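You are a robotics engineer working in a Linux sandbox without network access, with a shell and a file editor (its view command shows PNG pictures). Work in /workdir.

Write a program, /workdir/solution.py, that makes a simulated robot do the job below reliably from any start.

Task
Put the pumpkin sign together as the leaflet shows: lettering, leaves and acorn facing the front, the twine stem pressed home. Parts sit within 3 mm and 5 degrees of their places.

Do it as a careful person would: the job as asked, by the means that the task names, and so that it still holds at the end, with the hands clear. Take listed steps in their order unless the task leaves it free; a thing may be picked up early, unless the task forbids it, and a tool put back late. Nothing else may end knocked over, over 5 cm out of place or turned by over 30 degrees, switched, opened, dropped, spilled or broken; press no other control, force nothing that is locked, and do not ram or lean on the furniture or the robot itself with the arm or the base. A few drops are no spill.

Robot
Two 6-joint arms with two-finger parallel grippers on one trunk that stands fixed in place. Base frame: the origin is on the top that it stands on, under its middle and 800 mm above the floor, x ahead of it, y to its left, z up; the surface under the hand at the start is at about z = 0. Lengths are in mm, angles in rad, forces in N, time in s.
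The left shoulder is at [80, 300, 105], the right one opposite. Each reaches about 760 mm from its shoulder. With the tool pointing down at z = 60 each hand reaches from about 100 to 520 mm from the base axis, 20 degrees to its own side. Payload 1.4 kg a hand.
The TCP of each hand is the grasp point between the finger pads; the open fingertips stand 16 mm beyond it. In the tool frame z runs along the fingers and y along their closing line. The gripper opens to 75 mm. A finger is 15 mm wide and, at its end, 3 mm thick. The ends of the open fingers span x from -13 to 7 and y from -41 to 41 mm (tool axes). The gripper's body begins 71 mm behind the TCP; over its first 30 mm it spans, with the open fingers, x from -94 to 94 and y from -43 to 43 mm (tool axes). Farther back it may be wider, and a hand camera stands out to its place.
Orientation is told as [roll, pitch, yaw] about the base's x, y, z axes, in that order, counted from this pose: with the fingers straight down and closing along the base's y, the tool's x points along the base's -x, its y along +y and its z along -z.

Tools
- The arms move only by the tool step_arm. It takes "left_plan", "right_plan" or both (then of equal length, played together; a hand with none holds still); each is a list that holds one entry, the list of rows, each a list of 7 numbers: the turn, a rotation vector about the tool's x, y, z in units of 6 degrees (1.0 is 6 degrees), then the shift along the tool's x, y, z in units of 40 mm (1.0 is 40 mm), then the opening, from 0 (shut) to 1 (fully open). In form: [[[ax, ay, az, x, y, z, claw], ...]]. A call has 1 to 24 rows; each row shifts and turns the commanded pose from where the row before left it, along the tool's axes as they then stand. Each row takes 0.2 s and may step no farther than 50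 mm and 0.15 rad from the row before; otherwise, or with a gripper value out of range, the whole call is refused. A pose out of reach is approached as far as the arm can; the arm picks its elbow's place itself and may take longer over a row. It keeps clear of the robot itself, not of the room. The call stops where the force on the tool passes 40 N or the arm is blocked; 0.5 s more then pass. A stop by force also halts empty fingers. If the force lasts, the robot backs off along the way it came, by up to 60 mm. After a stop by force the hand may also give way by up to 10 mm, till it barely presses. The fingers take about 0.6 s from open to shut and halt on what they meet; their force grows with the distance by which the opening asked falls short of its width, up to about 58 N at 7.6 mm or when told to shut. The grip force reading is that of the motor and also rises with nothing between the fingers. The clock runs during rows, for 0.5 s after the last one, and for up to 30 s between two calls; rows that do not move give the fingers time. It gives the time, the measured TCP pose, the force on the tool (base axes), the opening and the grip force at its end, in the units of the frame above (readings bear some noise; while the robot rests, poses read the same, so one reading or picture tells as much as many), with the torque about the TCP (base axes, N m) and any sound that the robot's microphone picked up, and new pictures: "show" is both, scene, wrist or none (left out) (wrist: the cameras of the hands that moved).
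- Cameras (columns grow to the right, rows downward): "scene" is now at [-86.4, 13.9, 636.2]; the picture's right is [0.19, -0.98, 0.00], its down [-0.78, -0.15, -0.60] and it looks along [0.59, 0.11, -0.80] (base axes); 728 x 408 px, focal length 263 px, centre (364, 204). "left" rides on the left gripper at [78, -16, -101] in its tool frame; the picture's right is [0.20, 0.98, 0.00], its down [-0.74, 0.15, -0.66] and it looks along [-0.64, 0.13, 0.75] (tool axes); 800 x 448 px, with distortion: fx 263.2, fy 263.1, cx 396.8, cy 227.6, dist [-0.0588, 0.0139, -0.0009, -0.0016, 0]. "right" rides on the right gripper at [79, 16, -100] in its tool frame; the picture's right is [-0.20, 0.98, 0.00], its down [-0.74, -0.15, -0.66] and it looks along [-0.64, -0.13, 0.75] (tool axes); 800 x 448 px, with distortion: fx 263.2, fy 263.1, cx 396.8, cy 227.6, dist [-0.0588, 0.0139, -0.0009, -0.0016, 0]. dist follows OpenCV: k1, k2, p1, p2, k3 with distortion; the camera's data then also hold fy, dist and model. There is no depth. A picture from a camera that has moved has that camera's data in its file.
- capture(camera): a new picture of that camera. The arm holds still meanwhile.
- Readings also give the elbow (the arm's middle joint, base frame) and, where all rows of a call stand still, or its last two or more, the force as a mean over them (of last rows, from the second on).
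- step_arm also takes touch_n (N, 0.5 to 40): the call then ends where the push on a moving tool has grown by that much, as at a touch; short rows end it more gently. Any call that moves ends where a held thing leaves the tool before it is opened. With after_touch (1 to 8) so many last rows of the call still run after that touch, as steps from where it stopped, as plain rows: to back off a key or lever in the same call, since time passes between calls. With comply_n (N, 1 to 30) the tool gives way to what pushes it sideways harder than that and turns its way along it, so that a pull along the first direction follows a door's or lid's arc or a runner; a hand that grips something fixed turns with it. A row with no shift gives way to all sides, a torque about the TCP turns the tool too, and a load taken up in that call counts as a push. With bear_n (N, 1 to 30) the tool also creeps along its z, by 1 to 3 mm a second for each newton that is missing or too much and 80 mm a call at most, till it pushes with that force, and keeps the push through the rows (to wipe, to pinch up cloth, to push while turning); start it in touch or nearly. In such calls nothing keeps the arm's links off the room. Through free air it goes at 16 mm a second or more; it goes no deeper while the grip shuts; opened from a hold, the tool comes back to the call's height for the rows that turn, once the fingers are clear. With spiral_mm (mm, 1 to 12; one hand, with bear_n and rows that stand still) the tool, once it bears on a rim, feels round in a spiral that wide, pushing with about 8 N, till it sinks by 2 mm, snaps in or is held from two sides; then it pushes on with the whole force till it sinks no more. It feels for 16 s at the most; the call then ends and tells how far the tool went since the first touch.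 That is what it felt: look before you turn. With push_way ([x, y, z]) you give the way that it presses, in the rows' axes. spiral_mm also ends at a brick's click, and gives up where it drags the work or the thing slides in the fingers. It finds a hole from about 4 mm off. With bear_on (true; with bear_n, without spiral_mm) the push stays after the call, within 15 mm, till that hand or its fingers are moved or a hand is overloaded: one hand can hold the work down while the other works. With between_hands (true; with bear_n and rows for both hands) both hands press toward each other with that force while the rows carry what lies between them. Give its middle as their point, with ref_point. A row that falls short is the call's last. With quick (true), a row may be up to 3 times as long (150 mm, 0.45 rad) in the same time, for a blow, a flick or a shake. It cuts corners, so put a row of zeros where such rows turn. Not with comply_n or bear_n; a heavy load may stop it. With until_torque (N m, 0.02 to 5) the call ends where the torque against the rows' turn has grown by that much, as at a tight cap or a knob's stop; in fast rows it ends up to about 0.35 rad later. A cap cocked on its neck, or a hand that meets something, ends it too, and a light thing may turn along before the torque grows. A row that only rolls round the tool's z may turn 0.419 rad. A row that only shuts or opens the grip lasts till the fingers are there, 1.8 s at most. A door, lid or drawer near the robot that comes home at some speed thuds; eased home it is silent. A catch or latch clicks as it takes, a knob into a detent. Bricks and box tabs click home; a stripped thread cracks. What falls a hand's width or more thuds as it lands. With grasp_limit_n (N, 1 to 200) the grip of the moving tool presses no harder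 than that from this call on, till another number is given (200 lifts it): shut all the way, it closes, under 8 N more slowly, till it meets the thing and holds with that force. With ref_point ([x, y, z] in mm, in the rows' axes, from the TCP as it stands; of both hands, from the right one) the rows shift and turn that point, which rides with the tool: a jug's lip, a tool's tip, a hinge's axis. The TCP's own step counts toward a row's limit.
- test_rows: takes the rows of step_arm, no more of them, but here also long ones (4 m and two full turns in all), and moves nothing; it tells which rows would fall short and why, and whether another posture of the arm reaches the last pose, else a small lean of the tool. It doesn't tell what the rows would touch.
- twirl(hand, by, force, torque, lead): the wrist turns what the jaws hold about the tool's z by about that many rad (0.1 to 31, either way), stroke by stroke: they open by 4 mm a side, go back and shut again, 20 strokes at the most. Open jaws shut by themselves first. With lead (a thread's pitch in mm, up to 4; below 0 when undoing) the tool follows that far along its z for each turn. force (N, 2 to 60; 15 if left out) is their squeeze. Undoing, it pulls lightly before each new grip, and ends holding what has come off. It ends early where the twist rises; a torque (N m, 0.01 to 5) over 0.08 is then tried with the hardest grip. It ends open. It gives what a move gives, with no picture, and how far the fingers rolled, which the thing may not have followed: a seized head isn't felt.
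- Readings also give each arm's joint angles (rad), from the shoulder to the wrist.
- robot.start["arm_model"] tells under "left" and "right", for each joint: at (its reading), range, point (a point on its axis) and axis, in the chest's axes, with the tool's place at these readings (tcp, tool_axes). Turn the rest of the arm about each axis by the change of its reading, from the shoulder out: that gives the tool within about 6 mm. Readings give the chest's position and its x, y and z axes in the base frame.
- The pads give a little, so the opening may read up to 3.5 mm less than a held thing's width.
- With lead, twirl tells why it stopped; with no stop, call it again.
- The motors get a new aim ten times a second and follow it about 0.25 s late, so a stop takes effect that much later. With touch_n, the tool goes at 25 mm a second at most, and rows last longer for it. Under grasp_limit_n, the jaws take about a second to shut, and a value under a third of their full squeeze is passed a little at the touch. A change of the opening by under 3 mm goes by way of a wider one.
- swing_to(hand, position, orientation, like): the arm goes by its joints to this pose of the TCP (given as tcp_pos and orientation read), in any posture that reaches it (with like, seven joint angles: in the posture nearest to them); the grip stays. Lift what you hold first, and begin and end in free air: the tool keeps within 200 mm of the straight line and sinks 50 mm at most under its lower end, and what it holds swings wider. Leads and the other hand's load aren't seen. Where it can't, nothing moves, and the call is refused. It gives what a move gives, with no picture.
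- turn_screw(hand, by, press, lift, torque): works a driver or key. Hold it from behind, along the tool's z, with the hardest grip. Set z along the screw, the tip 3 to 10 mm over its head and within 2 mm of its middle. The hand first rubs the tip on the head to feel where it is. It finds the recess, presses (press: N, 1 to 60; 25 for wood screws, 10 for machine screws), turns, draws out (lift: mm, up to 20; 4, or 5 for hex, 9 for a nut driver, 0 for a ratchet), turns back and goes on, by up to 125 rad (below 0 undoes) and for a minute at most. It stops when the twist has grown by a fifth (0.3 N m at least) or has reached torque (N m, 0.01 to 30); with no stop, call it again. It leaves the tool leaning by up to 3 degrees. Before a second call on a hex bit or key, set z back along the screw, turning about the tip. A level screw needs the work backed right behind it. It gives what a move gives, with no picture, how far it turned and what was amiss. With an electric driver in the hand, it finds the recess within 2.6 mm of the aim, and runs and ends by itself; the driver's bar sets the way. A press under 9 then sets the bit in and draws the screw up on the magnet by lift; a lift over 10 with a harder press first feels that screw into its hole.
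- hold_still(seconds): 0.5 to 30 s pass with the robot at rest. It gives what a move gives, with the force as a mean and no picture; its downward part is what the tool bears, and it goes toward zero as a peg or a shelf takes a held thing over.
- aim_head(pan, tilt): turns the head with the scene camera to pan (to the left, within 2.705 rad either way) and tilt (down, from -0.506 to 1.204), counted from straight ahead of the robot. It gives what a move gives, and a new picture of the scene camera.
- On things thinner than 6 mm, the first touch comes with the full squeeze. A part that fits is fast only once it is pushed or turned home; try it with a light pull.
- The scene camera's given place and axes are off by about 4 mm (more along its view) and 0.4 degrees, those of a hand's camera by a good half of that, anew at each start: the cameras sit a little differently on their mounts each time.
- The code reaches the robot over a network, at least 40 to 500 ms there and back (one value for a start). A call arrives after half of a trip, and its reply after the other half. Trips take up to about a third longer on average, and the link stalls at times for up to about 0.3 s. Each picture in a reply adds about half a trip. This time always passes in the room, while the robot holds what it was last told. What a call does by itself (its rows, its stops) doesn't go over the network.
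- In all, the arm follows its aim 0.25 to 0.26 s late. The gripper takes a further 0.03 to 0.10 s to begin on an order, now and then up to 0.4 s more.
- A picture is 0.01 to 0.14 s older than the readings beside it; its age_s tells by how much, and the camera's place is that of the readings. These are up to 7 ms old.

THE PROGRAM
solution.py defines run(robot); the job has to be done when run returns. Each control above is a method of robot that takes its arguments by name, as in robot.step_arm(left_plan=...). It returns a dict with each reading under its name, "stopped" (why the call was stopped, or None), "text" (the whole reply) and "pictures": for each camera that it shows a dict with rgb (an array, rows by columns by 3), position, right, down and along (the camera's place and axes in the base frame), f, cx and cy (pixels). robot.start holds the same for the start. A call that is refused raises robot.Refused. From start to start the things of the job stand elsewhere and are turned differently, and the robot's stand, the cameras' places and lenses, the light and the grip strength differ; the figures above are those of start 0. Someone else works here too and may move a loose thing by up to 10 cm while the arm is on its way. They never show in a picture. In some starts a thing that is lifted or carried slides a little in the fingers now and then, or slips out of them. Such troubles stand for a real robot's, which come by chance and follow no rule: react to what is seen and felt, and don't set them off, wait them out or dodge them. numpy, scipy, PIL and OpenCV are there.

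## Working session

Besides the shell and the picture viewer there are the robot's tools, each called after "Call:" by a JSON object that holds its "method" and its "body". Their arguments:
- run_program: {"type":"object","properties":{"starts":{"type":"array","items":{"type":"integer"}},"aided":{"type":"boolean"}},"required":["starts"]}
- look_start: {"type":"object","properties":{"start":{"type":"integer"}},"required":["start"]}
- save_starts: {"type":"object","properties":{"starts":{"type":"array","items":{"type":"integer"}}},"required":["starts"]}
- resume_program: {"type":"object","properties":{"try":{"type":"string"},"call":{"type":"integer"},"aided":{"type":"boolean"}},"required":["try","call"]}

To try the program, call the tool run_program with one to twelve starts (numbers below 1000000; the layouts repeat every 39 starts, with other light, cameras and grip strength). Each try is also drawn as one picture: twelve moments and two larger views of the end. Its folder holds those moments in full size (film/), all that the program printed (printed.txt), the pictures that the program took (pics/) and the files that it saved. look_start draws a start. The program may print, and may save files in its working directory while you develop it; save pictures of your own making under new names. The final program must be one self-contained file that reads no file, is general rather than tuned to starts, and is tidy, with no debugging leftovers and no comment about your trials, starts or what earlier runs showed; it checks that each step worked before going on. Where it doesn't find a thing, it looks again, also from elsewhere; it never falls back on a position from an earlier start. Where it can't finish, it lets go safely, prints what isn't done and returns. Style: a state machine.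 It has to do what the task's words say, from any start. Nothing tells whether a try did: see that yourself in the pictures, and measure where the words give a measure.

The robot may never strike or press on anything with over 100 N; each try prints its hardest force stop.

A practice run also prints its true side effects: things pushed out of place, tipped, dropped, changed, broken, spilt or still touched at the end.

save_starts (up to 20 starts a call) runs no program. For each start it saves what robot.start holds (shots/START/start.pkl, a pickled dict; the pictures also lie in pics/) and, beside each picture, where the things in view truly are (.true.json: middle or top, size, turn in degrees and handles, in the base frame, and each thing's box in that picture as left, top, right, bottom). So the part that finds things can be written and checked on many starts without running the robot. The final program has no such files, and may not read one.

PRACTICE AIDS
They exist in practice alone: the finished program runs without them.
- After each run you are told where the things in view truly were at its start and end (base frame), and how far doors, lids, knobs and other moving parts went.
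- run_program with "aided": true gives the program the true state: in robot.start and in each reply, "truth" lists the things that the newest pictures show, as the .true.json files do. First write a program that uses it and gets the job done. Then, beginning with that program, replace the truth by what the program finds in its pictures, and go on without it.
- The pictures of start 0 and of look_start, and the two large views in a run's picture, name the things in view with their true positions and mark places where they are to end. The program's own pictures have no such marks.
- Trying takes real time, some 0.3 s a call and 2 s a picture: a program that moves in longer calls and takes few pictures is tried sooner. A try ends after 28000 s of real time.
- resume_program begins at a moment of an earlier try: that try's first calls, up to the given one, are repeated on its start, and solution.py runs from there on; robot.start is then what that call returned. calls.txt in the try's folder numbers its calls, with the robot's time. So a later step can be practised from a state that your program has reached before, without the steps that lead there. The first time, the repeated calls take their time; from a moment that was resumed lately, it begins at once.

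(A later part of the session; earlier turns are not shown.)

```bash
cd /workdir && cat src/40*.py src/50*.py
```

```text
# ---------------------------------------------------------------- what is known, and how well

def sigmas(shifts, turns):
    """The covariance of a step with these deviations (one number, or one for each axis)."""
    return np.diag(np.r_[shifts * np.ones(3), turns * np.ones(3)] ** 2)


def sigmas_about(pivot, shifts, turns):
    """The same for a step along and about the axes of pivot, a pose in the body's frame."""
    return adjoint(pivot) @ sigmas(shifts, turns) @ adjoint(pivot).T


class Belief:
    """A Kalman filter over joint offsets, camera mounts and the things' poses, six unknowns each."""

    def __init__(self):
        self.cov = np.zeros((0, 0))
        self.owners = []

    def reserve(self, cov, correct):
        """Adds six unknowns; correct(step) applies what is learnt about them."""
        self.cov = block_diag(self.cov, cov)
        self.owners.append(correct)
        return slice(len(self.cov) - 6, len(self.cov))

    def rows(self, slot=slice(0, 0)):
        H = np.zeros((6, len(self.cov)))
        H[:, slot] = np.eye(6)[:, :slot.stop - slot.start]
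        return H

    def spread(self, H):
        return H @ self.cov @ H.T

    def redefine(self, slot, H, noise):
        """The unknowns in slot become H times all the unknowns, plus noise."""
        F = np.eye(len(self.cov))
        F[slot] = H
        self.cov = F @ self.cov @ F.T
        self.cov[slot, slot] += noise

    def learn(self, H, information, pull):
        """Takes in a measurement of H times the unknowns; pull is information times its value."""
        shared = self.cov @ H.T
        gain = shared @ np.linalg.inv(np.eye(6) + information @ H @ shared)
        for correct, step in zip(self.owners, (gain @ pull).reshape(-1, 6)):
            correct(step)
        self.cov = self.cov - gain @ information @ shared.T
        self.cov = (self.cov + self.cov.T) / 2


class Body:
    """Something with an uncertain pose, fixed to a parent or, without one, to the table."""

    def __init__(self, belief, parent, local, cov):
        self.belief, self.parent, self.local = belief, parent, local
        self.slot = belief.reserve(cov, self.correct)

    def correct(self, step):
        self.local = self.local @ nudge(step)

    def pose(self):
        return self.parent.pose() @ self.local if self.parent else self.local

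    def sway(self):
        """How the pose, in its own axes, depends on the unknowns."""
        own = self.belief.rows(self.slot)
        return own + adjoint(inv(self.local)) @ self.parent.sway() if self.parent else own

    def seen_from(self, other):
        """The pose relative to another body, and how it depends on the unknowns."""
        if other is None:
            return self.pose(), self.sway()
        T = inv(other.pose()) @ self.pose()
        return T, self.sway() - adjoint(inv(T)) @ other.sway()

    def fix_to(self, parent, cov):
        """From now on it rides with parent; cov is how much it may have moved in the change."""
        self.local, H = self.seen_from(parent)
        self.parent = parent
        self.belief.redefine(self.slot, H, cov)

    def loosen(self, cov):
        self.fix_to(self.parent, cov)

    def restart(self, T, cov, host=None):
        """Forgets the past: it stands at T, in the frame of its host if it has one."""
        self.parent, self.local = host, T
        self.belief.redefine(self.slot, self.belief.rows(), cov)

    def assume(self, T, cov, host=None):
        """Takes in that it stands at T, in the host's frame if there is one."""
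        now, H = self.seen_from(host)
        information = np.linalg.inv(cov)
        self.belief.learn(H, information, information @ step_between(now, T))


class Thing(Body):
    """A thing of the job. Its play is how far it may shift unseen where it now is."""

    def __init__(self, belief, name, shape):
        super().__init__(belief, None, np.eye(4), sigmas(1, 0.01))
        self.name, self.shape, self.known, self.play = name, shape, False, sigmas(1, 0.01)

    def middle(self):
        return carry(self.pose(), self.shape.middle)


# ---------------------------------------------------------------- seeing

CONTRAST = np.array([[0.577, 0.577, 0.577], [1.4, -1.4, 0], [0.8, 0.8, -1.6]], np.float32)

# Redness and blueness against the table's, how far they may stray, and the range of brightness.
TINTS = {GREY: (-0.28, 0.235, 0.055, -0.9, 0.75), TAN: (-0.17, 0.015, 0.05, -1.0, 1.3),
         BROWN: (-0.03, 0.04, 0.05, -1.3, -0.15), TWINE: (-0.085, -0.105, 0.045, -0.8, 0.7),
         BLUE: (-0.61, 0.56, 0.15, -1.9, 0.5), CREAM: (-0.28, 0.185, 0.045, -0.3, 1.6),
         PAPER: (-0.295, 0.26, 0.05, 0.4, 1.6)}


class Camera(Body):
    """A camera on an arm, or on the head."""

    def __init__(self, belief, name, picture, arm=None):
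        axes = Rotation.from_matrix(np.c_[picture["right"], picture["down"], picture["along"]])
        T = frame(axes.as_matrix(), picture["position"])
        if arm:
            super().__init__(belief, arm, inv(arm.reading) @ T, sigmas(2.2, 0.003))
        else:
            super().__init__(belief, None, T, sigmas(4, 0.007))
        self.name, self.wood, self.woods = name, np.array([0.45, -0.35, 4.3]), []
        self.focal = np.array([picture["f"], picture.get("fy", picture["f"])])
        self.centre = np.array([picture["cx"], picture["cy"]])
        self.size = np.array(picture["rgb"].shape[1::-1])
        self.distortion = picture.get("dist", (0, 0, 0, 0, 0))

    def project(self, points):
        """Pixels of points in the camera's frame."""
        k1, k2, p1, p2, k3 = self.distortion
        depth = np.maximum(points[..., 2], 1)
        x, y = np.clip(points[..., 0] / depth, -4, 4), np.clip(points[..., 1] / depth, -4, 4)
        r = x * x + y * y
        scale = 1 + r * (k1 + r * (k2 + r * k3)) + 2 * p1 * y + 2 * p2 * x
        return np.stack([x * scale + p2 * r, y * scale + p1 * r], -1) * self.focal + self.centre

    def shows(self, points, border=6):
        pixels = self.project(points)
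        return (points[..., 2] > 25) & np.all((pixels > border) & (pixels < self.size - border), -1)

    def note_wood(self, shades):
        """Keeps the table's colour up to date; all other colours are judged against it."""
        x, y = grid(np.arange(100, 600, 6), np.arange(-650, 650, 6))
        points = carry(inv(self.pose()), np.c_[x, y, 0 * x])
        pixels = self.project(points[self.shows(points)]).astype(int)
        found = shades[pixels[:, 1], pixels[:, 0]]
        self.woods.append(found[(found[:, 0] - found[:, 1] > 0.5) & (found[:, 0] > 0.25) & (found[:, 2] > 3.4)])
        if sum(map(len, self.woods)) > 50:
            self.wood = np.median(np.concatenate(self.woods), 0)


def shades_of(rgb):
    """Redness, blueness and brightness, on a log scale."""
    red, green, blue = np.moveaxis(np.log(rgb + 2), -1, 0)
    return np.stack([red - green, blue - green, green], -1)


def blurred(image, sigma):
    return cv2.GaussianBlur(image, (0, 0), sigma)


def sample(image, pixels):
    pixels = pixels.astype(np.float32)
    return cv2.remap(image, pixels[..., 0], pixels[..., 1], cv2.INTER_LINEAR)


class Sighting(NamedTuple):
    """A fitted pose; support is the share of its edges that the picture shows where they belong."""
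    pose: np.ndarray
    information: np.ndarray
    pull: np.ndarray
    support: float
    rating: float
    length: float
    share: float

    def plausible(self):
        return self.support > 0.6 and self.support + self.rating / self.length > 0.68

    def convincing(self):
        return self.share > 0.4 and self.support > 0.65 and self.support + self.rating / self.length > 0.88


class Marks:
    """Points on a mesh's visible edges, with their outward normals in the picture."""

    def __init__(self, view, mesh, T, spacing):
        camera = view.camera
        places, ways, faces, outline = mesh.edges(inv(T)[:3, 3], spacing / camera.focal[0])
        points, corners = carry(T, places), carry(T, mesh.corners)
        own = ~hidden(points, corners)
        keep = own & camera.shows(points)
        keep[keep] = ~view.blocked(points[keep])
        self.share = keep.sum() / max(own.sum(), 1)
        places, ways, faces, outline, points = (a[keep] for a in (places, ways, faces, outline, points))
        pixels = camera.project(points)
        normals = unit(camera.project(carry(T, places + 0.1 * ways)) - pixels)[:, ::-1] * (1, -1)
        inward = camera.project(corners[faces].mean(1)) - pixels
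        normals *= np.where(np.sum(normals * inward, 1) > 0, -1, 1)[:, None]
        beside = points + np.c_[normals, 0 * faces] * points[:, 2:] * 1.5 / camera.focal[0]
        free = outline & ~hidden(beside * 3, corners)
        keep = free | ~np.isin(mesh.materials[faces], (CREAM, BLUE, DARK))
        self.places, self.normals, self.free = places[keep], normals[keep], free[keep]
        self.materials, self.spacing = mesh.materials[faces][keep], spacing

    def slopes(self, camera, T):
        """How far each point moves along its normal, in pixels, for a step of the pose."""
        steps = np.diag([0.01] * 3 + [1e-4] * 3)
        moved = camera.project(carry(T @ nudge(steps), self.places)) - camera.project(carry(T, self.places))
        return np.sum(moved * self.normals, -1).T / steps.diagonal()


class View:
    """A picture, valid until the robot moves. Poses are in the camera's frame."""

    def __init__(self, camera, picture, room):
        rgb = picture["rgb"].astype(np.float32)
        self.camera, self.room, self.random = camera, room, room.random
        self.image = blurred(rgb, 0.6) @ CONTRAST.T
        shades = shades_of(blurred(rgb, 0.8))
        camera.note_wood(shades)
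        red, blue, bright = np.moveaxis(shades - camera.wood.astype(np.float32), -1, 0)
        tints = np.zeros((DARK + 1,) + red.shape, np.float32)
        for material, (redness, blueness, stray, dimmest, brightest) in TINTS.items():
            beyond = np.maximum(np.maximum(dimmest - bright, bright - brightest), 0) / 0.25
            tints[material] = np.exp(-(((red - redness) ** 2 + (blue - blueness) ** 2) / stray ** 2 + beyond ** 2) / 2)
        self.tints, self.levels = tints, {}
        self.meshes, self.balls = [], np.zeros((0, 4))
        self.seen, self.missed = {}, []

    def level(self, blur):
        """Edge directions (as doubled angles) and colour classes at one degree of blur."""
        if blur not in self.levels:
            image = blurred(self.image, blur * 0.8)
            slope = (cv2.Sobel(image, -1, 1, 0) + 1j * cv2.Sobel(image, -1, 0, 1)) * (0.5 + blur) / 8
            faint = 3 + 0.035 * image[..., 0]
            edges = np.sum(slope ** 2, -1) / (np.sum(np.abs(slope) ** 2, -1) + faint ** 2)
            edges[[0, -1]] = edges[:, [0, -1]] = 0
            self.levels[blur] = edges, np.array([blurred(tint, blur * 0.7) for tint in self.tints])
        return self.levels[blur]

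    def attend(self, subject):
        """Notes what may stand in front of the subject: the other things and the arms."""
        back, balls = inv(self.camera.pose()), []
        self.meshes = [(thing.shape, back @ thing.pose()) for thing in self.room.things.values()
                       if thing.known and thing is not subject]
        for arm in self.room.arms:
            T = back @ arm.pose()
            self.meshes.append((PALM, T))
            if arm is not subject:
                self.meshes += [(FINGERS[side], T @ shift(y=side * arm.width / 2)) for side in FINGERS]
            centres, radii = arm.balls(arm.joints(), arm.width)
            big = radii > 22
            balls.append(np.c_[carry(back, centres[big]), radii[big]])
        balls = np.concatenate(balls)
        self.balls = balls[np.linalg.norm(balls[:, :3], axis=1) > balls[:, 3] + 5]

    def blocked(self, points):
        ranges, rays = np.linalg.norm(points, axis=1), unit(points)
        along = rays @ self.balls[:, :3].T
        near = np.sum(self.balls[:, :3] ** 2, 1) - along ** 2 < self.balls[:, 3] ** 2
        covered = (near & (along > 0) & (along < ranges[:, None])).any(1)
        for mesh, T in self.meshes:
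            middle = carry(T, mesh.middle)
            reach = np.clip(rays @ middle, 0, ranges)
            near = ~covered & (np.linalg.norm(rays * reach[:, None] - middle, axis=1) < mesh.radius)
            if near.any():
                covered[near] = hidden(points[near], carry(T, mesh.corners))
        return covered

    def rate(self, marks, poses, blur):
        """How well the picture bears out the marks at each pose, as a length of edge in pixels."""
        edges, tints = self.level(blur)
        pixels = self.camera.project(carry(poses, marks.places)) + 0.5

        def cells(offset):
            columns, rows = np.moveaxis((pixels + offset * marks.normals).astype(int), -1, 0)
            return np.clip(rows, 0, edges.shape[0] - 1), np.clip(columns, 0, edges.shape[1] - 1)

        edge = np.maximum((edges[cells(0)] * (marks.normals @ (1, -1j)) ** 2).real, 0)
        inside, outside = (tints[(marks.materials, *cells(side * (blur + 1)))] for side in (-1, 1))
        coloured = marks.free & (marks.materials < BROWN)
        worth = np.where(coloured, edge * (0.3 + 0.4 * inside) + 0.7 * inside - 0.5 * outside - 0.35, 0.7 * edge - 0.3)
        return worth.sum(-1) * marks.spacing

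    def search(self, mesh, T, cov, count=300, blurs=(4, 4, 4, 2, 2, 1)):
        """The best pose near T that a shrinking cloud of guesses finds, and its rating."""
        marks = Marks(self, mesh, T, max(2.0, 0.07 * self.camera.focal[0] * mesh.radius / np.linalg.norm(T[:3, 3])))
        if len(marks.places) < 8:
            return T, -math.inf
        slopes, prior = marks.slopes(self.camera, T), np.linalg.inv(cov)
        grip, best = slopes.T @ slopes / len(slopes), np.zeros((1, 6))
        for turn, blur in enumerate(blurs):
            spread = np.linalg.inv(prior + grip / (0.55 * blur) ** 2) if turn else cov * 1.5
            steps = self.random.normal(size=(count * (1 if turn else 3), 6)) @ np.linalg.cholesky(spread).T
            steps = np.r_[best, steps + best[self.random.integers(len(best), size=len(steps))]]
            rating = self.rate(marks, T @ nudge(steps), blur)
            rating -= np.sum(steps @ prior * steps, 1) * 0.003 * len(slopes) * marks.spacing
            best = steps[np.argsort(-rating)[:count // 25 + 1]]
        return T @ nudge(best[0]), rating.max()

    def offsets(self, marks, T, reach):
        """For each mark, how far along its normal the likeliest edge lies, and how clear that is."""
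        steps = np.arange(-reach - 1, reach + 1.01, 0.5)
        line = self.camera.project(carry(T, marks.places))[:, None] + steps[:, None] * marks.normals[:, None]
        aside = marks.normals[:, None, ::-1] * (1, -1)
        profile = sum(sample(self.image, line + k * aside) for k in (-1, 0, 1)) / 3
        slope = np.linalg.norm(profile[:, 2:] - profile[:, :-2], axis=2)
        before, peak, after, steps = slope[:, :-2], slope[:, 1:-1], slope[:, 2:], steps[2:-2]
        clear = peak / (2.5 + 0.02 * profile[:, 2:-2, 0])
        score = np.where((peak >= after) & (peak > before), np.sqrt(clear), 0) * np.exp(-(steps / reach) ** 2)
        for material in set(marks.materials[marks.free]) & set(TINTS):
            some = marks.free & (marks.materials == material)
            inside, outside = (sample(self.tints[material], line[some, 2:-2] + side * marks.normals[some, None])
                               for side in (-2, 2))
            score[some] *= 1 + 0.7 * (inside - outside)
        pick = np.arange(len(score)), score.argmax(1)
        bend = np.minimum(before[pick] - 2 * peak[pick] + after[pick], -1e-6)
        offsets = steps[pick[1]] + np.clip(0.25 * (before[pick] - after[pick]) / bend, -0.25, 0.25)
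        return offsets, np.clip((clear[pick] - 0.7) / 1.5, 0, 1) * (score[pick] > 0)

    def fit(self, mesh, guess, T, cov, reaches=(4, 3, 3, 2, 2)):
        """Pulls the mesh from guess onto the picture's edges, held back by the prior (T, cov).

        Gives a Sighting, or None where too little of it is in sight.
        """
        prior = np.linalg.inv(cov)
        for reach in reaches:
            marks = Marks(self, mesh, guess, 2.0 if mesh.radius * 4 < np.linalg.norm(guess[:3, 3]) else 3.0)
            if len(marks.places) < 12:
                return None
            offsets, clear = self.offsets(marks, guess, reach)
            slopes = np.c_[marks.slopes(self.camera, guess), marks.free]
            behind, step = step_between(guess, T), np.zeros(7)
            for _ in range(3):
                misses = offsets - slopes @ step
                weights = clear / (1 + (misses / (0.3 * reach)) ** 2) * marks.spacing / 2.5
                information = (slopes.T * weights) @ slopes + np.diag([0] * 6 + [12])
                pull = (slopes.T * weights) @ offsets
                step = np.linalg.solve(information + block_diag(prior, 0), pull + np.r_[prior @ behind, 0])
            guess = guess @ nudge(step[:6])
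        swell = information[:6, 6] / information[6, 6]
        information, pull = information[:6, :6] - np.outer(swell, information[6, :6]), pull[:6] - swell * pull[6]
        support = np.mean((np.abs(offsets - slopes @ step) < 0.9) * np.minimum(2 * clear, 1))
        return Sighting(guess, information, pull - information @ step[:6], support,
                        float(self.rate(marks, guess, 1)), len(marks.places) * marks.spacing, marks.share)

    def sight(self, body, mesh, play=0.0, guess=None):
        """Fits the mesh near where the body is expected. Gives None unless the picture bears it out."""
        T, H = body.seen_from(self.camera)
        cov = body.belief.spread(H) + sigmas(0.1, 0.001) + play
        sighting = self.fit(mesh, self.search(mesh, T, cov)[0] if guess is None else guess, T, cov)
        return sighting if sighting and sighting.plausible() else None

    def learn(self, body, sighting):
        T, H = body.seen_from(self.camera)
        flaws = sigmas(3, 0.015) if body.name == "leaflet" else sigmas(0.12, 0.002)
        soften = np.linalg.inv(np.eye(6) + sighting.information @ flaws)
        pull = sighting.pull + sighting.information @ step_between(T, sighting.pose)
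        body.belief.learn(H, soften @ sighting.information, soften @ pull)
        self.seen[body] = sighting

    def check_fingers(self):
        """Learns from the empty fingers how the camera sits on its hand."""
        arm = self.camera.parent
        self.attend(arm)
        sighting = self.sight(arm, finger_pair(arm.width))
        if sighting:
            self.learn(arm, sighting)
        return bool(sighting)

    def follow(self, thing):
        """Learns from a thing that is where it was, or has shifted a little; notes if it is gone."""
        self.attend(thing)
        marks = Marks(self, thing.shape, thing.seen_from(self.camera)[0], 4)
        if marks.share < 0.2 or len(marks.places) < 18:
            return
        still, shifted = self.sight(thing, thing.shape), self.sight(thing, thing.shape, thing.play)
        if shifted and shifted.convincing() and (not still or shifted.rating > still.rating + 0.05 * still.length + 8):
            thing.loosen(thing.play)
            self.learn(thing, shifted)
        elif still:
            self.learn(thing, still)
        elif marks.share > 0.5:
            self.missed.append(thing)

    def lettered(self, board):
        """Whether the board's face that the camera sees bears the light lettering."""
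        T = board.seen_from(self.camera)[0]
        x, z = grid(np.arange(-70, 71, 2), np.arange(60, 125, 2))
        points = carry(T, np.c_[x, 0 * x + 9 * np.sign(inv(T)[1, 3]), z])
        self.attend(board)
        points = points[self.camera.shows(points) & ~self.blocked(points)]
        if len(points) < 0.7 * len(x):
            return None
        light = sample(self.image[..., 0], self.camera.project(points)[None])
        return bool(np.mean(light > 1.45 * np.percentile(light, 30)) > 0.04)

    def spots(self, thing, count):
        """Points on the rays where the thing's colour gathers, the likeliest first."""
        habit, cell = HABITS[thing.name], 4
        x, y = np.meshgrid(np.arange(40, 720, cell), np.arange(-700, 700, cell), indexing="ij")
        places = np.stack([x, y, 0 * x + max(habit.anchor[2], 25)], -1)
        points = carry(inv(self.camera.pose()), places)
        tint = sample(self.level(1)[1][habit.material], self.camera.project(points)) * self.camera.shows(points, 1)
        self.attend(thing)
        tint[tint > 0.1] *= ~self.blocked(points[tint > 0.1])
        response = blurred(tint, 0.3 * habit.size / cell) - blurred(tint, 0.9 * habit.size / cell)
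        window = np.ones((int(0.3 * habit.size / cell) * 2 + 1,) * 2)
        peaks = (response == cv2.dilate(response, window)) & (response > 0.04)
        peaks[peaks] = box_gaps(places[peaks], *self.room.bounds()) > -20
        return places[peaks][np.argsort(-response[peaks])[:count]]

    def guesses(self, thing, spots, finalists=14):
        """Tries the thing at the spots in all its stances. Gives (sighting, pose, covariance), best first."""
        habit, here = HABITS[thing.name], self.camera.pose()
        self.attend(thing)
        doubt, eye, seeds = thing.belief.spread(self.camera.sway()), here[:3, 3], []
        for spot, level, T in itertools.product(spots, self.room.levels(thing), habit.stances):
            anchor = carry(T, habit.anchor)
            place = eye + (spot - eye) * (anchor[2] + level - eye[2]) / (spot[2] - eye[2])
            T = frame(p=place - anchor) @ T
            if not self.room.bears(thing, T, level):
                continue
            own, common = habit.looseness(T, 0.15 * habit.size, 0.2), adjoint(inv(T) @ here)
            cov = own + common @ doubt @ common.T
            seeds.append((self.search(habit.mesh, inv(here) @ T, cov, 40, (4,))[1], T, own, cov))
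        found = []
        for _, T, own, cov in sorted(seeds, key=lambda seed: -seed[0])[:finalists]:
            start = inv(here) @ T
            sighting = self.fit(habit.mesh, self.search(habit.mesh, start, cov)[0], start, cov)
            if sighting:
                found.append((sighting, T, own))
        return sorted(found, key=lambda guess: -guess[0].rating)

    def discover(self, thing, spots):
        """Looks for the thing at the spots, whichever way it lies. Tells whether it is there."""
        habit = HABITS[thing.name]
        for sighting, stance, cov in self.guesses(thing, spots)[:1]:
            log("   discover", thing.name, sighting.support, sighting.rating / sighting.length, sighting.share, carry(self.camera.pose() @ sighting.pose, habit.anchor), (self.camera.pose() @ sighting.pose)[2, :3])
            if sighting.convincing():
                thing.restart(nearest_stance(stance, self.camera.pose() @ sighting.pose, habit.anchor), cov)
                thing.known, thing.play = True, habit.looseness(thing.pose(), 6, 0.12)
                self.learn(thing, self.sight(thing, habit.mesh, guess=sighting.pose) or sighting)
                return True
        return False


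def nearest_stance(stance, T, anchor):
    """The stance, slid and turned on the table to where T is."""
    turn = T[:3, :3] @ stance[:3, :3].T
    stance = turned(2, math.atan2(turn[1, 0] - turn[0, 1], turn[0, 0] + turn[1, 1])) @ stance
    return frame(p=(carry(T, anchor) - carry(stance, anchor)) * (1, 1, 0)) @ stance
```

```bash
cd /workdir && cat src/60*.py src/70*.py src/75*.py
```

```text
# ---------------------------------------------------------------- the arms

FULL_OPENING = 75.0


class Trouble(Exception):
    """A step did not work; the state machine takes stock and tries again."""


class Lost(Trouble):
    """A part is not where it was thought to be."""

    def __init__(self, part):
        super().__init__(f"the {part.name} is not where it should be")
        self.part = part


class Arm(Body):
    """One arm. Poses and joint angles are true ones, except the readings and the aim."""

    OFFSET, STANCE = 0.02, 0.002
    STIFFNESS = np.array([80, 80, 80, 10, 10, 10]) * 1000.0

    def __init__(self, robot, belief, name):
        start = robot.start
        self.robot, self.name, self.side = robot, name, 1 if name == "left" else -1
        self.kinematics = Kinematics(start["arm_model"][name], np.array(start["chest position"]))
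        self.offsets, self.stance, self.lead, self.droop = np.zeros((4, 6))
        self.friction = np.array([5, 8, 9, 7, 8, 6]) / 1000
        super().__init__(belief, None, None, np.eye(6) * self.OFFSET ** 2)
        self.stance_slot = belief.reserve(np.eye(6) * self.STANCE ** 2, self.correct_stance)
        self.angles, self.load, self.grasp, self.bound_for = None, None, None, ()
        self.effort, self.heard = (np.zeros(3), 0.0), ""
        self.read(start)
        self.aim, self.opening = self.reading, min(self.width, FULL_OPENING)

    def correct(self, step):
        self.offsets = self.offsets + step

    def correct_stance(self, step):
        self.stance = self.stance + step

    def joints(self):
        return self.angles + self.offsets + self.stance

    def pose(self):
        return self.kinematics.forward(self.joints())

    def sway(self):
        rows = self.belief.rows(self.slot) + self.belief.rows(self.stance_slot)
        return self.kinematics.jacobian(self.joints()) @ rows

    def read(self, reply):
        """Takes in a reply; the part of the joints' errors that depends on the posture fades."""
        R = Rotation.from_euler("xyz", reply[self.name + "_orientation"]).as_matrix()
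        self.reading = frame(R @ FINGERS_DOWN, reply[self.name + "_tcp_pos"])
        self.width = reply[self.name + "_width"]
        self.force = np.array(reply[self.name + "_wrist_force"])
        self.heard += str(reply.get("heard") or "")
        angles = self.kinematics.inverse(self.reading)
        if self.angles is not None:
            kept = math.exp(-np.abs(angles - self.angles).max() / 0.3)
            self.shake(kept, self.STANCE * math.sqrt(1 - kept ** 2))
        self.angles = angles

    def shake(self, kept, sigma):
        self.stance = self.stance * kept
        self.belief.redefine(self.stance_slot, kept * self.belief.rows(self.stance_slot), np.eye(6) * sigma ** 2)

    def aim_for(self, q):
        """The command for posture(s) q; the soft joints are led so as to exert the effort."""
        T, places, axes = self.kinematics.chain(q)
        point, lift = self.effort
        torques = np.cross(axes, carry(T, point)[..., None, :] - places)[..., 2] * lift
        return self.kinematics.forward(q - self.offsets - self.stance + self.lead + torques / self.STIFFNESS)

    def exert(self, point, lift):
        """From now on a point of the tool pulls upwards with that force, or pushes if it is negative."""
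        self.shake(1, 0.0004 * abs(lift - self.effort[1]))
        self.effort = point, lift

    def drive(self, aims, pace=1.0, **options):
        """Takes the commanded pose through the aims. Raises Trouble unless the calls run to their end."""
        rows = []
        for aim in aims:
            step = step_between(self.aim, aim)
            count = int(max(np.linalg.norm(step[:3]) / 45, np.linalg.norm(step[3:]) / 0.14) / pace) + 1
            for pose in blend(self.aim, aim, count):
                step = step_between(self.aim, pose)
                rows.append(np.r_[step[3:] / math.radians(6), step[:3] / 40, self.opening / FULL_OPENING].tolist())
                self.aim = pose
        for first in range(0, len(rows), 24):
            try:
                reply = self.robot.step_arm(**{self.name + "_plan": [rows[first:first + 24]]}, **options)
                stop = reply["stopped"] or ("out of reach" if "out of reach" in reply["text"] else None)
            except self.robot.Refused as refusal:
                reply, stop = self.robot.hold_still(seconds=0.5), refusal
            self.read(reply)
            if stop:
                self.aim = self.reading
                raise Trouble(f"the {self.name} arm was stopped: {stop}")
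            self.check_load()

    def holds(self, grasp):
        return max(grasp.width - 6, 0.8) < self.width < grasp.width + 6

    def check_load(self):
        if self.load and not self.holds(self.grasp):
            raise Trouble(f"the {self.load.name} has slipped from the {self.name} hand")

    def follow(self, path):
        """Goes through free air along a row of postures."""
        aims = []
        for a, b in zip(path, path[1:]):
            self.lead = self.droop + self.friction * np.clip((b - a) / 0.05, -0.7, 0.7)
            aims += list(self.aim_for(np.linspace(a, b, int(np.abs(b - a).max() / 0.07) + 2)[1:]))
        self.drive(aims, 0.7 if self.load else 1.0)

    def slide(self, T, urge=0.0, pace=0.3):
        """Goes straight to the pose T, each joint led by as much as its friction holds it back."""
        goal = self.kinematics.inverse(T)
        self.lead = self.droop + self.friction * np.clip((goal - self.joints()) / 0.003, -1, 1) + urge
        self.drive([self.aim_for(goal)], pace)

    def settle(self, T, point=(0, 0, 0), within=1.0, slack=0.0, tries=6):
        """Repeats a slide through free air until a point of the tool is where T has it.

        It may end too high by slack. The slides tell how far each joint droops and sticks.
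        """
        goal, urge = self.kinematics.inverse(T), np.zeros(6)
        for _ in range(tries):
            before = self.joints()
            self.slide(T, urge)
            error, moved = goal - self.joints(), self.joints() - before
            way = np.sign(moved) * (np.abs(moved) > 0.004) * (moved * (goal - before) > 0)
            news = np.clip(self.lead + error - self.droop - way * self.friction, -0.01, 0.01) * np.abs(way)
            self.droop = self.droop + 0.25 * news
            self.friction = np.clip(self.friction + 0.15 * way * news, 0.002, 0.02)
            urge = np.where(error * (goal - before) > 0, np.clip(urge + 0.6 * error, -0.03, 0.03), 0)
            miss = carry(self.pose(), point) - carry(T, point)
            miss[2] -= np.clip(miss[2], 0, slack)
            if np.linalg.norm(miss) < within and np.linalg.norm(step_between(self.pose(), T)[3:]) < 0.015 * within + 0.008:
                break
        log("      settle", _ + 1, within, carry(self.pose(), point) - carry(T, point))

    def way_up(self):
        """Postures that lift the hand straight out of whatever is around it."""
        T, path = self.pose(), [self.joints()]
        out = unit((T[:3, 3] - self.kinematics.base) * (1, 1, 0))
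        leans = rot(np.outer(np.arange(0, 1.2, 0.05), np.cross(out, Z)))
        for share in np.linspace(0.2, 1, 5):
            q = self.kinematics.inverse(frame(leans @ T[:3, :3], T[:3, 3] + 190 * share * Z - 30 * share ** 2 * out))
            path += list(q[self.kinematics.slack(q) > 0.1][:1])
        return path

    def grip(self, opening):
        """Opens or shuts the fingers and waits for them."""
        if opening != self.opening:
            self.opening = opening
            self.drive([self.aim] * (2 if opening else 4))

    def balls(self, q, opening):
        """Balls that cover the arm in posture(s) q: centres, radii and how many are of the upper arm."""
        T, places, axes = self.kinematics.chain(q)
        base, shoulder, elbow, wrist, knuckle = (places[..., k, :] for k in range(5))
        crook = elbow + 55 * unit(np.cross(wrist - elbow, axes[..., 2, :]))
        links = [(base - 60 * Z, 52), (shoulder, 56)]
        links += [(shoulder + (elbow - shoulder) * share, 44) for share in (0.25, 0.5, 0.75)]
        links += [(elbow, 58)] + [(crook + (wrist - crook) * share, 42) for share in (0.05, 0.3, 0.55, 0.8, 1)]
        links += [((wrist + knuckle) / 2, 42), (knuckle, 44)]
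        hand = self.hand_balls(opening)
        centres = np.concatenate([np.stack([place for place, _ in links], -2), carry(T, hand[:, :3])], -2)
        return centres, np.r_[[radius for _, radius in links], hand[:, 3]]

    def hand_balls(self, opening, with_wrist=False):
        finger = FINGER_BALLS + (0, opening / 2, 0, 0)
        wrist = np.r_[-self.kinematics.hand, 50].reshape(1, 4)[:with_wrist]
        return np.r_[wrist, [(87, -18 * self.side, -108, 24)], HAND_BALLS, finger, finger * (1, -1, 1, 1)]


# ---------------------------------------------------------------- keeping clear

ROOMY = 22.0


def box_gaps(points, frames, halves):
    """Signed distance of each point from the nearest box."""
    back = inv(frames).astype(np.float32)
    flat = points.reshape(-1, 3).astype(np.float32)
    beyond = np.abs(back[:, :3, :3] @ flat.T + back[:, :3, 3:]) - halves[:, :, None].astype(np.float32)
    gaps = np.sqrt(np.square(np.maximum(beyond, 0)).sum(1)) + np.minimum(beyond.max(1), 0)
    return gaps.min(0).reshape(points.shape[:-1])


def ball_gaps(points, centres, radii):
    """Distance of each point from the nearest ball."""
    squares = (np.square(points).sum(-1)[..., None] + np.square(centres).sum(-1)[..., None, :]
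               - 2 * points @ np.swapaxes(centres, -1, -2))
    return (np.sqrt(np.maximum(squares, 0)) - radii).min(-1)


class Room:
    """The obstacles around the arms, and ways between them."""

    def __init__(self, arms, things, random):
        self.arms, self.things, self.random = arms, things, random

    def other(self, arm):
        return self.arms[self.arms[0] is arm]

    def bounds(self):
        """Frames and half sizes of the boxes that hem the work place in."""
        leaflet, rest = self.things["leaflet"], self.things["rest"]
        back = leaflet.pose()[0, 3] + 225 if leaflet.known else 640
        left = carry(rest.pose(), REST.points)[:, 1].max() + 25 if rest.known else 2000
        low, high = np.array([
            [(-160, -45, 0), (35, 45, 800)],                        # the head's post
            [(back, -2000, 0), (2000, 2000, 2000)],                 # glassware, wall and shelves
            [(130, left, 0), (back, 3000, 150)],                    # the crates beyond the rest
            [(back - 290, left + 90, 0), (back, 3000, 300)],
        ], float).transpose(1, 0, 2)
        return frame(p=(low + high) / 2), (high - low) / 2

    def boxes(self, ignore=(), placed=None):
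        """The same for all obstacles; placed gives things other poses than they have."""
        poses = {thing: thing.pose() for thing in self.things.values() if thing.known} | (placed or {})
        frames, halves = ([each] for each in self.bounds())
        for thing, T in poses.items():
            if thing not in ignore:
                frames.append(T @ thing.shape.boxes)
                halves.append(thing.shape.halves)
        return np.concatenate(frames), np.concatenate(halves)

    def levels(self, thing):
        """The heights of the surfaces that a thing may lie on."""
        return (0.0, TRAY_TOP, FOOT_TOP) if thing.name in TRIMMINGS else (0.0,)

    def bears(self, thing, T, level):
        """Whether there is a surface at that height under the thing at T."""
        place = carry(T, HABITS[thing.name].anchor)
        for slab in (self.things[name] for name in ("tray", "rest", "foot") if thing.name in TRIMMINGS):
            beyond = np.max(np.abs(carry(inv(slab.pose()), place)[:2]) - slab.shape.points.max(0)[:2])
            if slab.known and beyond < (15 if level else -25):
                return abs(slab.shape.points[:, 2].max() - level) < 3
        return level == 0 and T[2, 3] >= 0

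    def gaps(self, arm, q, opening=None, placed=None, alone=False):
        """The distance of each of the arm's balls from anything, in posture(s) q.

        What it holds counts as part of it. With alone, neither that nor the other arm counts.
        """
        centres, radii = arm.balls(q, arm.width if opening is None else opening)
        other = self.other(arm)
        if arm.load and not alone:
            dots = carry(arm.kinematics.forward(q) @ arm.load.local, arm.load.shape.dots)
            centres, radii = np.concatenate([centres, dots], -2), np.r_[radii, np.ones(dots.shape[-2])]
        ignore = {arm.load, other.load if alone else None} - set(placed or ())
        gaps = np.minimum(box_gaps(centres, *self.boxes(ignore, placed)), centres[..., 2])
        if not alone:
            for posture in other.joints(), *other.bound_for:
                gaps = np.minimum(gaps, ball_gaps(centres, *other.balls(posture, other.width)))
        own = ball_gaps(centres[..., 11:, :], centres[..., :5, :], radii[:5] + 12)
        gaps[..., 11:] = np.minimum(gaps[..., 11:], own)
        return (gaps - radii)[..., 2:]

    def parkings(self, part, stances, site):
        """Poses in which a part lies on the open table, clear of the things and of the site."""
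        right, left = self.things["tray"].middle()[1] - 150, self.things["rest"].middle()[1] + 60
        places = self.random.uniform((120, right, 0, -math.pi), (440, left, 0, math.pi), (3000, 4))
        stances = np.array([nearest_stance(T, np.eye(4), part.shape.middle) for T in stances])
        poses = upright(*places.T) @ self.random.choice(stances, len(places))
        dots = carry(poses, part.shape.dots)
        gaps = np.minimum(box_gaps(dots, *self.boxes((part,))), box_gaps(dots, site @ FOOT.boxes, FOOT.halves) - 15)
        bases = np.array([arm.kinematics.base * (1, 1, 0) for arm in self.arms])
        gaps = np.minimum(gaps, ball_gaps(dots, bases, 75)).min(1)
        return poses[np.argsort(-np.minimum(gaps, 40), kind="stable")[:np.sum(gaps > 20)]]

    def gap(self, arm, q, opening=None):
        return self.gaps(arm, q, opening).min(-1)

    def route(self, arm, goal, opening=None):
        """A row of postures from the present one to goal, or None."""
        start = arm.joints()
        ends = np.array([start, goal])
        leeway = self.gap(arm, ends, opening) - 1.5

        def free(a, b):
            q = np.linspace(a, b, int(np.abs(b - a).max() / 0.04) + 3)[1:-1]
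            need = np.minimum((leeway + 45 * np.abs(q[:, None] - ends).max(-1)).min(1), ROOMY)
            return bool(np.all(self.gap(arm, q, opening) > need))

        if free(start, goal):
            return [start, goal]
        share = self.random.uniform(0, 1, (400, 1)).round(1)
        vias = start + share * (goal - start) + (0, -0.25, -0.1, 0, 0, 0)
        vias += self.random.normal(size=(400, 6)) * self.random.uniform(0.05, 0.55, (400, 1))
        backs, ups = grid((0, 30, 70), (0, 25, 60, 110))
        poses = arm.kinematics.forward(ends)[:, None]
        away = arm.kinematics.inverse(upright(0, 0, ups, 0 * ups) @ poses @ upright(0, 0, -backs, 0 * backs))
        vias = np.r_[vias, away.reshape(-1, 6)]
        vias = vias[arm.kinematics.slack(vias) > 0.06]
        vias = vias[self.gap(arm, vias, opening) > ROOMY]
        vias = vias[np.argsort(np.linalg.norm(vias - start, axis=1) + np.linalg.norm(vias - goal, axis=1))]
        outward, inward = [], []
        for via in vias[:150]:
            legs = free(start, via), free(via, goal)
            if all(legs):
                return [start, via, goal]
            outward += [via] * legs[0]
            inward += [via] * legs[1]
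        return next(([start, a, b, goal] for a in outward[:20] for b in inward[:20] if free(a, b)), None)

    def travel(self, arm, goal):
        path = self.route(arm, goal) if arm.kinematics.slack(goal) > 0.02 else None
        if path is None:
            raise Trouble(f"the {arm.name} arm finds no free way")
        arm.follow(path)

    def vantages(self, camera, target, distance, side, about=(), floor=0, count=5000):
        """Postures that show target from about that distance and that side, the best first.

        The things in about may stand in the line of sight; the hand stays above floor.
        """
        arm, random = camera.parent, self.random
        ways = unit(unit(side) + random.normal(size=(count, 3)) * random.uniform(0.05, 0.7, (count, 1)))
        spans = distance * random.uniform(0.85, 1.6, count)
        aside = random.uniform(-0.8, 0.8, count)
        rays = unit(np.c_[aside, 0.35 * np.abs(aside) - random.uniform(0.42, 0.55, count), np.ones(count)])
        across = unit(np.cross(ways, random.normal(size=(count, 3))))
        level = unit(np.cross(rays, Y))
        R = (np.stack([-ways, across, np.cross(-ways, across)], -1)
             @ np.stack([rays, level, np.cross(rays, level)], -2))
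        eyes = target + ways * spans[:, None]
        q = arm.kinematics.inverse(frame(R, eyes) @ inv(camera.local))
        cost = angle_between(ways, side) + 1.5 * np.log(spans / distance) + 0.1 * np.abs(q - arm.joints()).sum(1)
        order = np.argsort(cost)
        order = order[arm.kinematics.slack(q[order]) > 0.15][:300]
        other = self.other(arm)
        sight = target + (eyes[order] - target)[:, None] * np.linspace(0.15, 1, 16)[:, None]
        clear = np.minimum(box_gaps(sight, *self.boxes(about)),
                           ball_gaps(sight, *other.balls(other.joints(), other.width))).min(1) > 8
        centres, radii = arm.balls(q[order], arm.width)
        clear &= (centres[..., 2] - radii)[:, 6:].min(1) > floor + ROOMY
        return q[order[clear & (self.gap(arm, q[order]) > ROOMY + 6)]]


# ---------------------------------------------------------------- ways to hold things

APPROACH = 45.0
HANDOVER = 0.7
NEVER = -math.inf


class Grasp(NamedTuple):
    """The tool's pose on a part, what speaks against it, the part's width there and the opening."""
    pose: np.ndarray
    cost: float
    width: float
    opening: float


def grasps(points, closing, along, beyond, costs, width, opening):
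    """Grasps with the fingertips that far beyond the points, each with the hand both ways round."""
    points, closing, along = np.broadcast_arrays(points, closing, along)
    return [Grasp(T @ shift(-1, 0, beyond - 16), cost, width, opening) for way in (closing, -closing)
            for T, cost in zip(frame(np.stack([np.cross(way, along), way, along], -1), points), costs)]


def downward(tilt):
    """Directions in the plane of the sign: straight down, leant towards +x by tilt."""
    return np.c_[np.sin(tilt), 0 * tilt, -np.cos(tilt)]


def foot_grasps():
    """One finger in the slot, the other outside."""
    wall, tilt = grid((-24.3, 24.3), np.linspace(-0.6, 0.6, 7))
    return grasps(np.c_[0 * wall, wall, 0 * wall + 22], Y, downward(tilt), 7, np.abs(tilt), 29.5, 42)


def board_grasps():
    x, z, tilt = grid(np.arange(-60, 61, 15), (95, 110, 122, 134), np.linspace(-1.5, 1.5, 21))
    return grasps(np.c_[x, 0 * x, z], Y, downward(tilt), 14, (x / 80) ** 2, 18, 44)


def round_grasps(height, tilts, beyond, width, opening, cost=0.0):
    """Grasps across a round part, from all sides."""
    turn, tilt = grid(np.arange(24) * math.pi / 12, tilts)
    R = spin(2, turn)
    along = (R @ downward(tilt)[..., None])[..., 0]
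    costs = cost + 0.4 * np.abs(tilt - np.median(tilts))
    return grasps(height * Z, R[..., 1], along, beyond, costs, width, opening)


def leaf_grasps(side):
    """The leaves pinched flat."""
    bearing, lean = grid((0.15, 0.4, 0.65, 0.9), np.linspace(-1.2, 1.2, 13))
    costs = 0.4 * lean ** 2 + 0.5 * np.abs(bearing - 0.4)
    return grasps(14 * Z - 39 * downward(-side * bearing), Y, downward(-side * (bearing + lean)), 5, costs, 5, 26)


# The grasps by which a part can be put in its place, and others that only serve to pick it up.
HOLDS = {"foot": foot_grasps(), "board": board_grasps(), "stem": round_grasps(27, np.linspace(0.2, 2, 10), 6.5, 20, 36),
         "acorn spray": leaf_grasps(-1), "leaf spray": leaf_grasps(1)}
BY_COLLAR = round_grasps(6.5, np.linspace(0.8, 2.4, 9), 5, 15, 28)
BY_PEG = round_grasps(-10, np.linspace(0.8, 2.8, 9), 3, 6, 18, 0.8)
BY_ENDS = [grasp for height in (8, 20, 38) for grasp in round_grasps(height, np.linspace(0.6, 2.7, 8), 5, 21, 33, 0.3)]
SNATCHES = {"foot": [], "board": [], "stem": BY_ENDS + BY_PEG,
            "acorn spray": BY_COLLAR + BY_PEG, "leaf spray": BY_COLLAR + BY_PEG}
RISE = {"foot": 15.0, "board": 27.0, "stem": 27.0, "acorn spray": 27.0, "leaf spray": 27.0}


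def best_first(merits, least=NEVER):
    return [k for k in np.argsort(-merits) if merits[k] > least]


def ranked(merits, least=NEVER):
    """The (row, column) of the merits above least, the best first."""
    return [divmod(k, merits.shape[1]) for k in best_first(merits.ravel(), least)]


class Planner:
    """Chooses hands and grasps for taking a part to one of its equally good goal poses.

    The scene gives the poses that other things will have by then.
    """

    def __init__(self, room, part, goals, scene=()):
        self.room, self.part, self.goals, self.scene = room, part, goals, dict(scene)
        self.holds, self.options = HOLDS[part.name], HOLDS[part.name] + SNATCHES[part.name]
        self.placeable = {arm: self.placing(arm, self.holds).max(0) for arm in room.arms}
        self.passable = {}

    def merits(self, arm, T, options):
        """How good each grasp is on the part at T, from the approach to the lift; 3 at best."""
        tools, merits = T @ np.array([grasp.pose for grasp in options]), np.full(len(options), NEVER)
        q = arm.kinematics.inverse(np.array([tools, tools @ shift(z=-APPROACH / 2), tools @ shift(z=-APPROACH),
                                             shift(z=RISE[self.part.name]) @ tools]))
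        slack, openings = arm.kinematics.slack(q).min(0), np.array([grasp.opening for grasp in options])
        for opening in set(openings[slack > 0.06]):
            able = (slack > 0.06) & (openings == opening)
            gaps = self.room.gaps(arm, q[:3, able], opening, self.scene | {self.part: T}, alone=True).min(0)
            fingers, body = gaps[:, -2 * len(FINGER_BALLS):].min(1), gaps[:, :-2 * len(FINGER_BALLS)].min(1)
            merit = np.minimum(fingers / 3.5, 1) + np.minimum(body / 15, 1) + np.minimum(slack[able] / 0.25, 1)
            merits[able] = np.where((fingers > 0) & (body > 0), merit, NEVER)
        return merits

    def placing(self, arm, options):
        """The merit of each grasp at each goal."""
        return np.array([self.merits(arm, T, options) for T in self.goals])

    def picking(self, T):
        """The merit of each option on the part at T, less its cost: one row for each arm."""
        costs = [grasp.cost for grasp in self.options]
        return np.array([self.merits(arm, T, self.options) - costs for arm in self.room.arms])

    def best_pick(self, T, least=0.6):
        """The best (merit, arm, grasp) that leads from T to a goal, at once or by a handover, or None."""
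        arms, merits, best = self.room.arms, self.picking(T), None
        direct = merits[:, :len(self.holds)] + [self.placeable[arm] for arm in arms] - 3
        if direct.max() > least:
            hand, k = ranked(direct)[0]
            best, least = (direct.max(), arms[hand], self.holds[k]), direct.max()
        for hand, k in ranked(merits)[:300]:
            if merits[hand, k] - HANDOVER < least + 0.15 * bool(best) or self.part.name == "foot":
                break
            if (hand, k) not in self.passable:
                self.passable[hand, k] = next(self.meetings(arms[hand], self.options[k]), [NEVER])[0]
            merit = merits[hand, k] + self.passable[hand, k] - 3 - HANDOVER
            if merit > least:
                best, least = (merit, arms[hand], self.options[k]), merit
        return best

    def detour(self, merits, places, then):
        """The best (arm, grasp, place) for moving the part first, or None.

        merits rate the options by which it can be had; the planner then is to take it on from the place.
        """
        arms, best, least = self.room.arms, None, NEVER
        handy = np.zeros(len(places), bool)
        for hand, k in ranked(merits, 0.6)[:8]:
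            kinematics = arms[hand].kinematics
            handy |= kinematics.slack(kinematics.inverse(places @ self.options[k].pose)) > 0.12
        for tried, place in enumerate(places[handy][:70]):
            both = np.minimum(merits, self.picking(place))
            onward = then.best_pick(place) if both.max() > 0.6 else None
            if onward and both.max() + onward[0] > least:
                hand, k = ranked(both)[0]
                best, least = (arms[hand], self.options[k], place), both.max() + onward[0]
            if least > merits.max() + 2.5 - 0.03 * tried:
                break
        return best

    def meetings(self, giver, held, least=0.9):
        """Handovers from the grasp held, as (merit, the taker's grasp, the part's pose), the best first."""
        taker = self.room.other(giver)
        merits = self.placeable[taker] - [grasp.cost for grasp in self.holds]
        able = np.nonzero(merits > least)[0]
        if not len(able):
            return
        tools = np.array([self.holds[k].pose for k in able])
        theirs, mine = giver.hand_balls(held.opening, True), taker.hand_balls(self.holds[0].opening, True)
        centres = carry(np.array([tools, tools @ shift(z=-APPROACH / 2)]), mine[:, :3])
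        apart = (ball_gaps(centres, carry(held.pose, theirs[:, :3]), theirs[:, 3]) - mine[:, 3]).min((0, 2))
        merits = merits[able] + np.minimum(apart / 12, 1) - 1
        for k in best_first(np.where((apart > 3) & (merits > least), merits, NEVER))[:4]:
            for T in self.venues(giver, held, self.holds[able[k]])[:3]:
                yield merits[k], self.holds[able[k]], T

    def venues(self, giver, held, grasp, count=3000):
        """Poses of the part in free air that suit both hands' grasps, the best first."""
        taker, random = self.room.other(giver), self.room.random
        places = random.uniform((200, -130, 130), (400, 130, 420), (count, 3))
        poses = frame(Rotation.random(count, random).as_matrix(), places) @ frame(p=-held.pose[:3, 3])
        for rounds_left in (1, 0):
            ways = [arm.kinematics.inverse(np.array([poses @ tool, poses @ tool @ shift(z=-APPROACH)]))
                    for arm, tool in ((giver, held.pose), (taker, grasp.pose))]
            slack = np.minimum(giver.kinematics.slack(ways[0]), taker.kinematics.slack(ways[1])).min(0)
            best = np.argsort(-slack)[:150]
            if rounds_left:
                poses = np.repeat(poses[best], 8, 0) @ nudge(random.normal(size=(1200, 6)) * ([15] * 3 + [0.2] * 3))
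        poses, slack, ways = poses[best], slack[best], [q[:, best] for q in ways]
        if slack[0] < 0.15:
            return []
        whole = carry(poses, self.part.shape.dots)
        (mine, radii), (theirs, sizes) = giver.balls(ways[0][0], 40), taker.balls(ways[1][0], 40)
        gaps = [self.room.gaps(arm, q, 40, alone=True).min((0, 2)) for arm, q in zip((giver, taker), ways)]
        gaps += [np.minimum(box_gaps(whole, *self.room.boxes((self.part,))), whole[..., 2]).min(1),
                 (ball_gaps(mine[:, :13], theirs, sizes) - radii[:13]).min(1)]
        gap = np.min(gaps, 0)
        merits = np.minimum(slack, 0.5) + np.minimum(gap / 150, 0.3)
        return poses[best_first(np.where((slack > 0.15) & (gap > ROOMY), merits, NEVER))]
```

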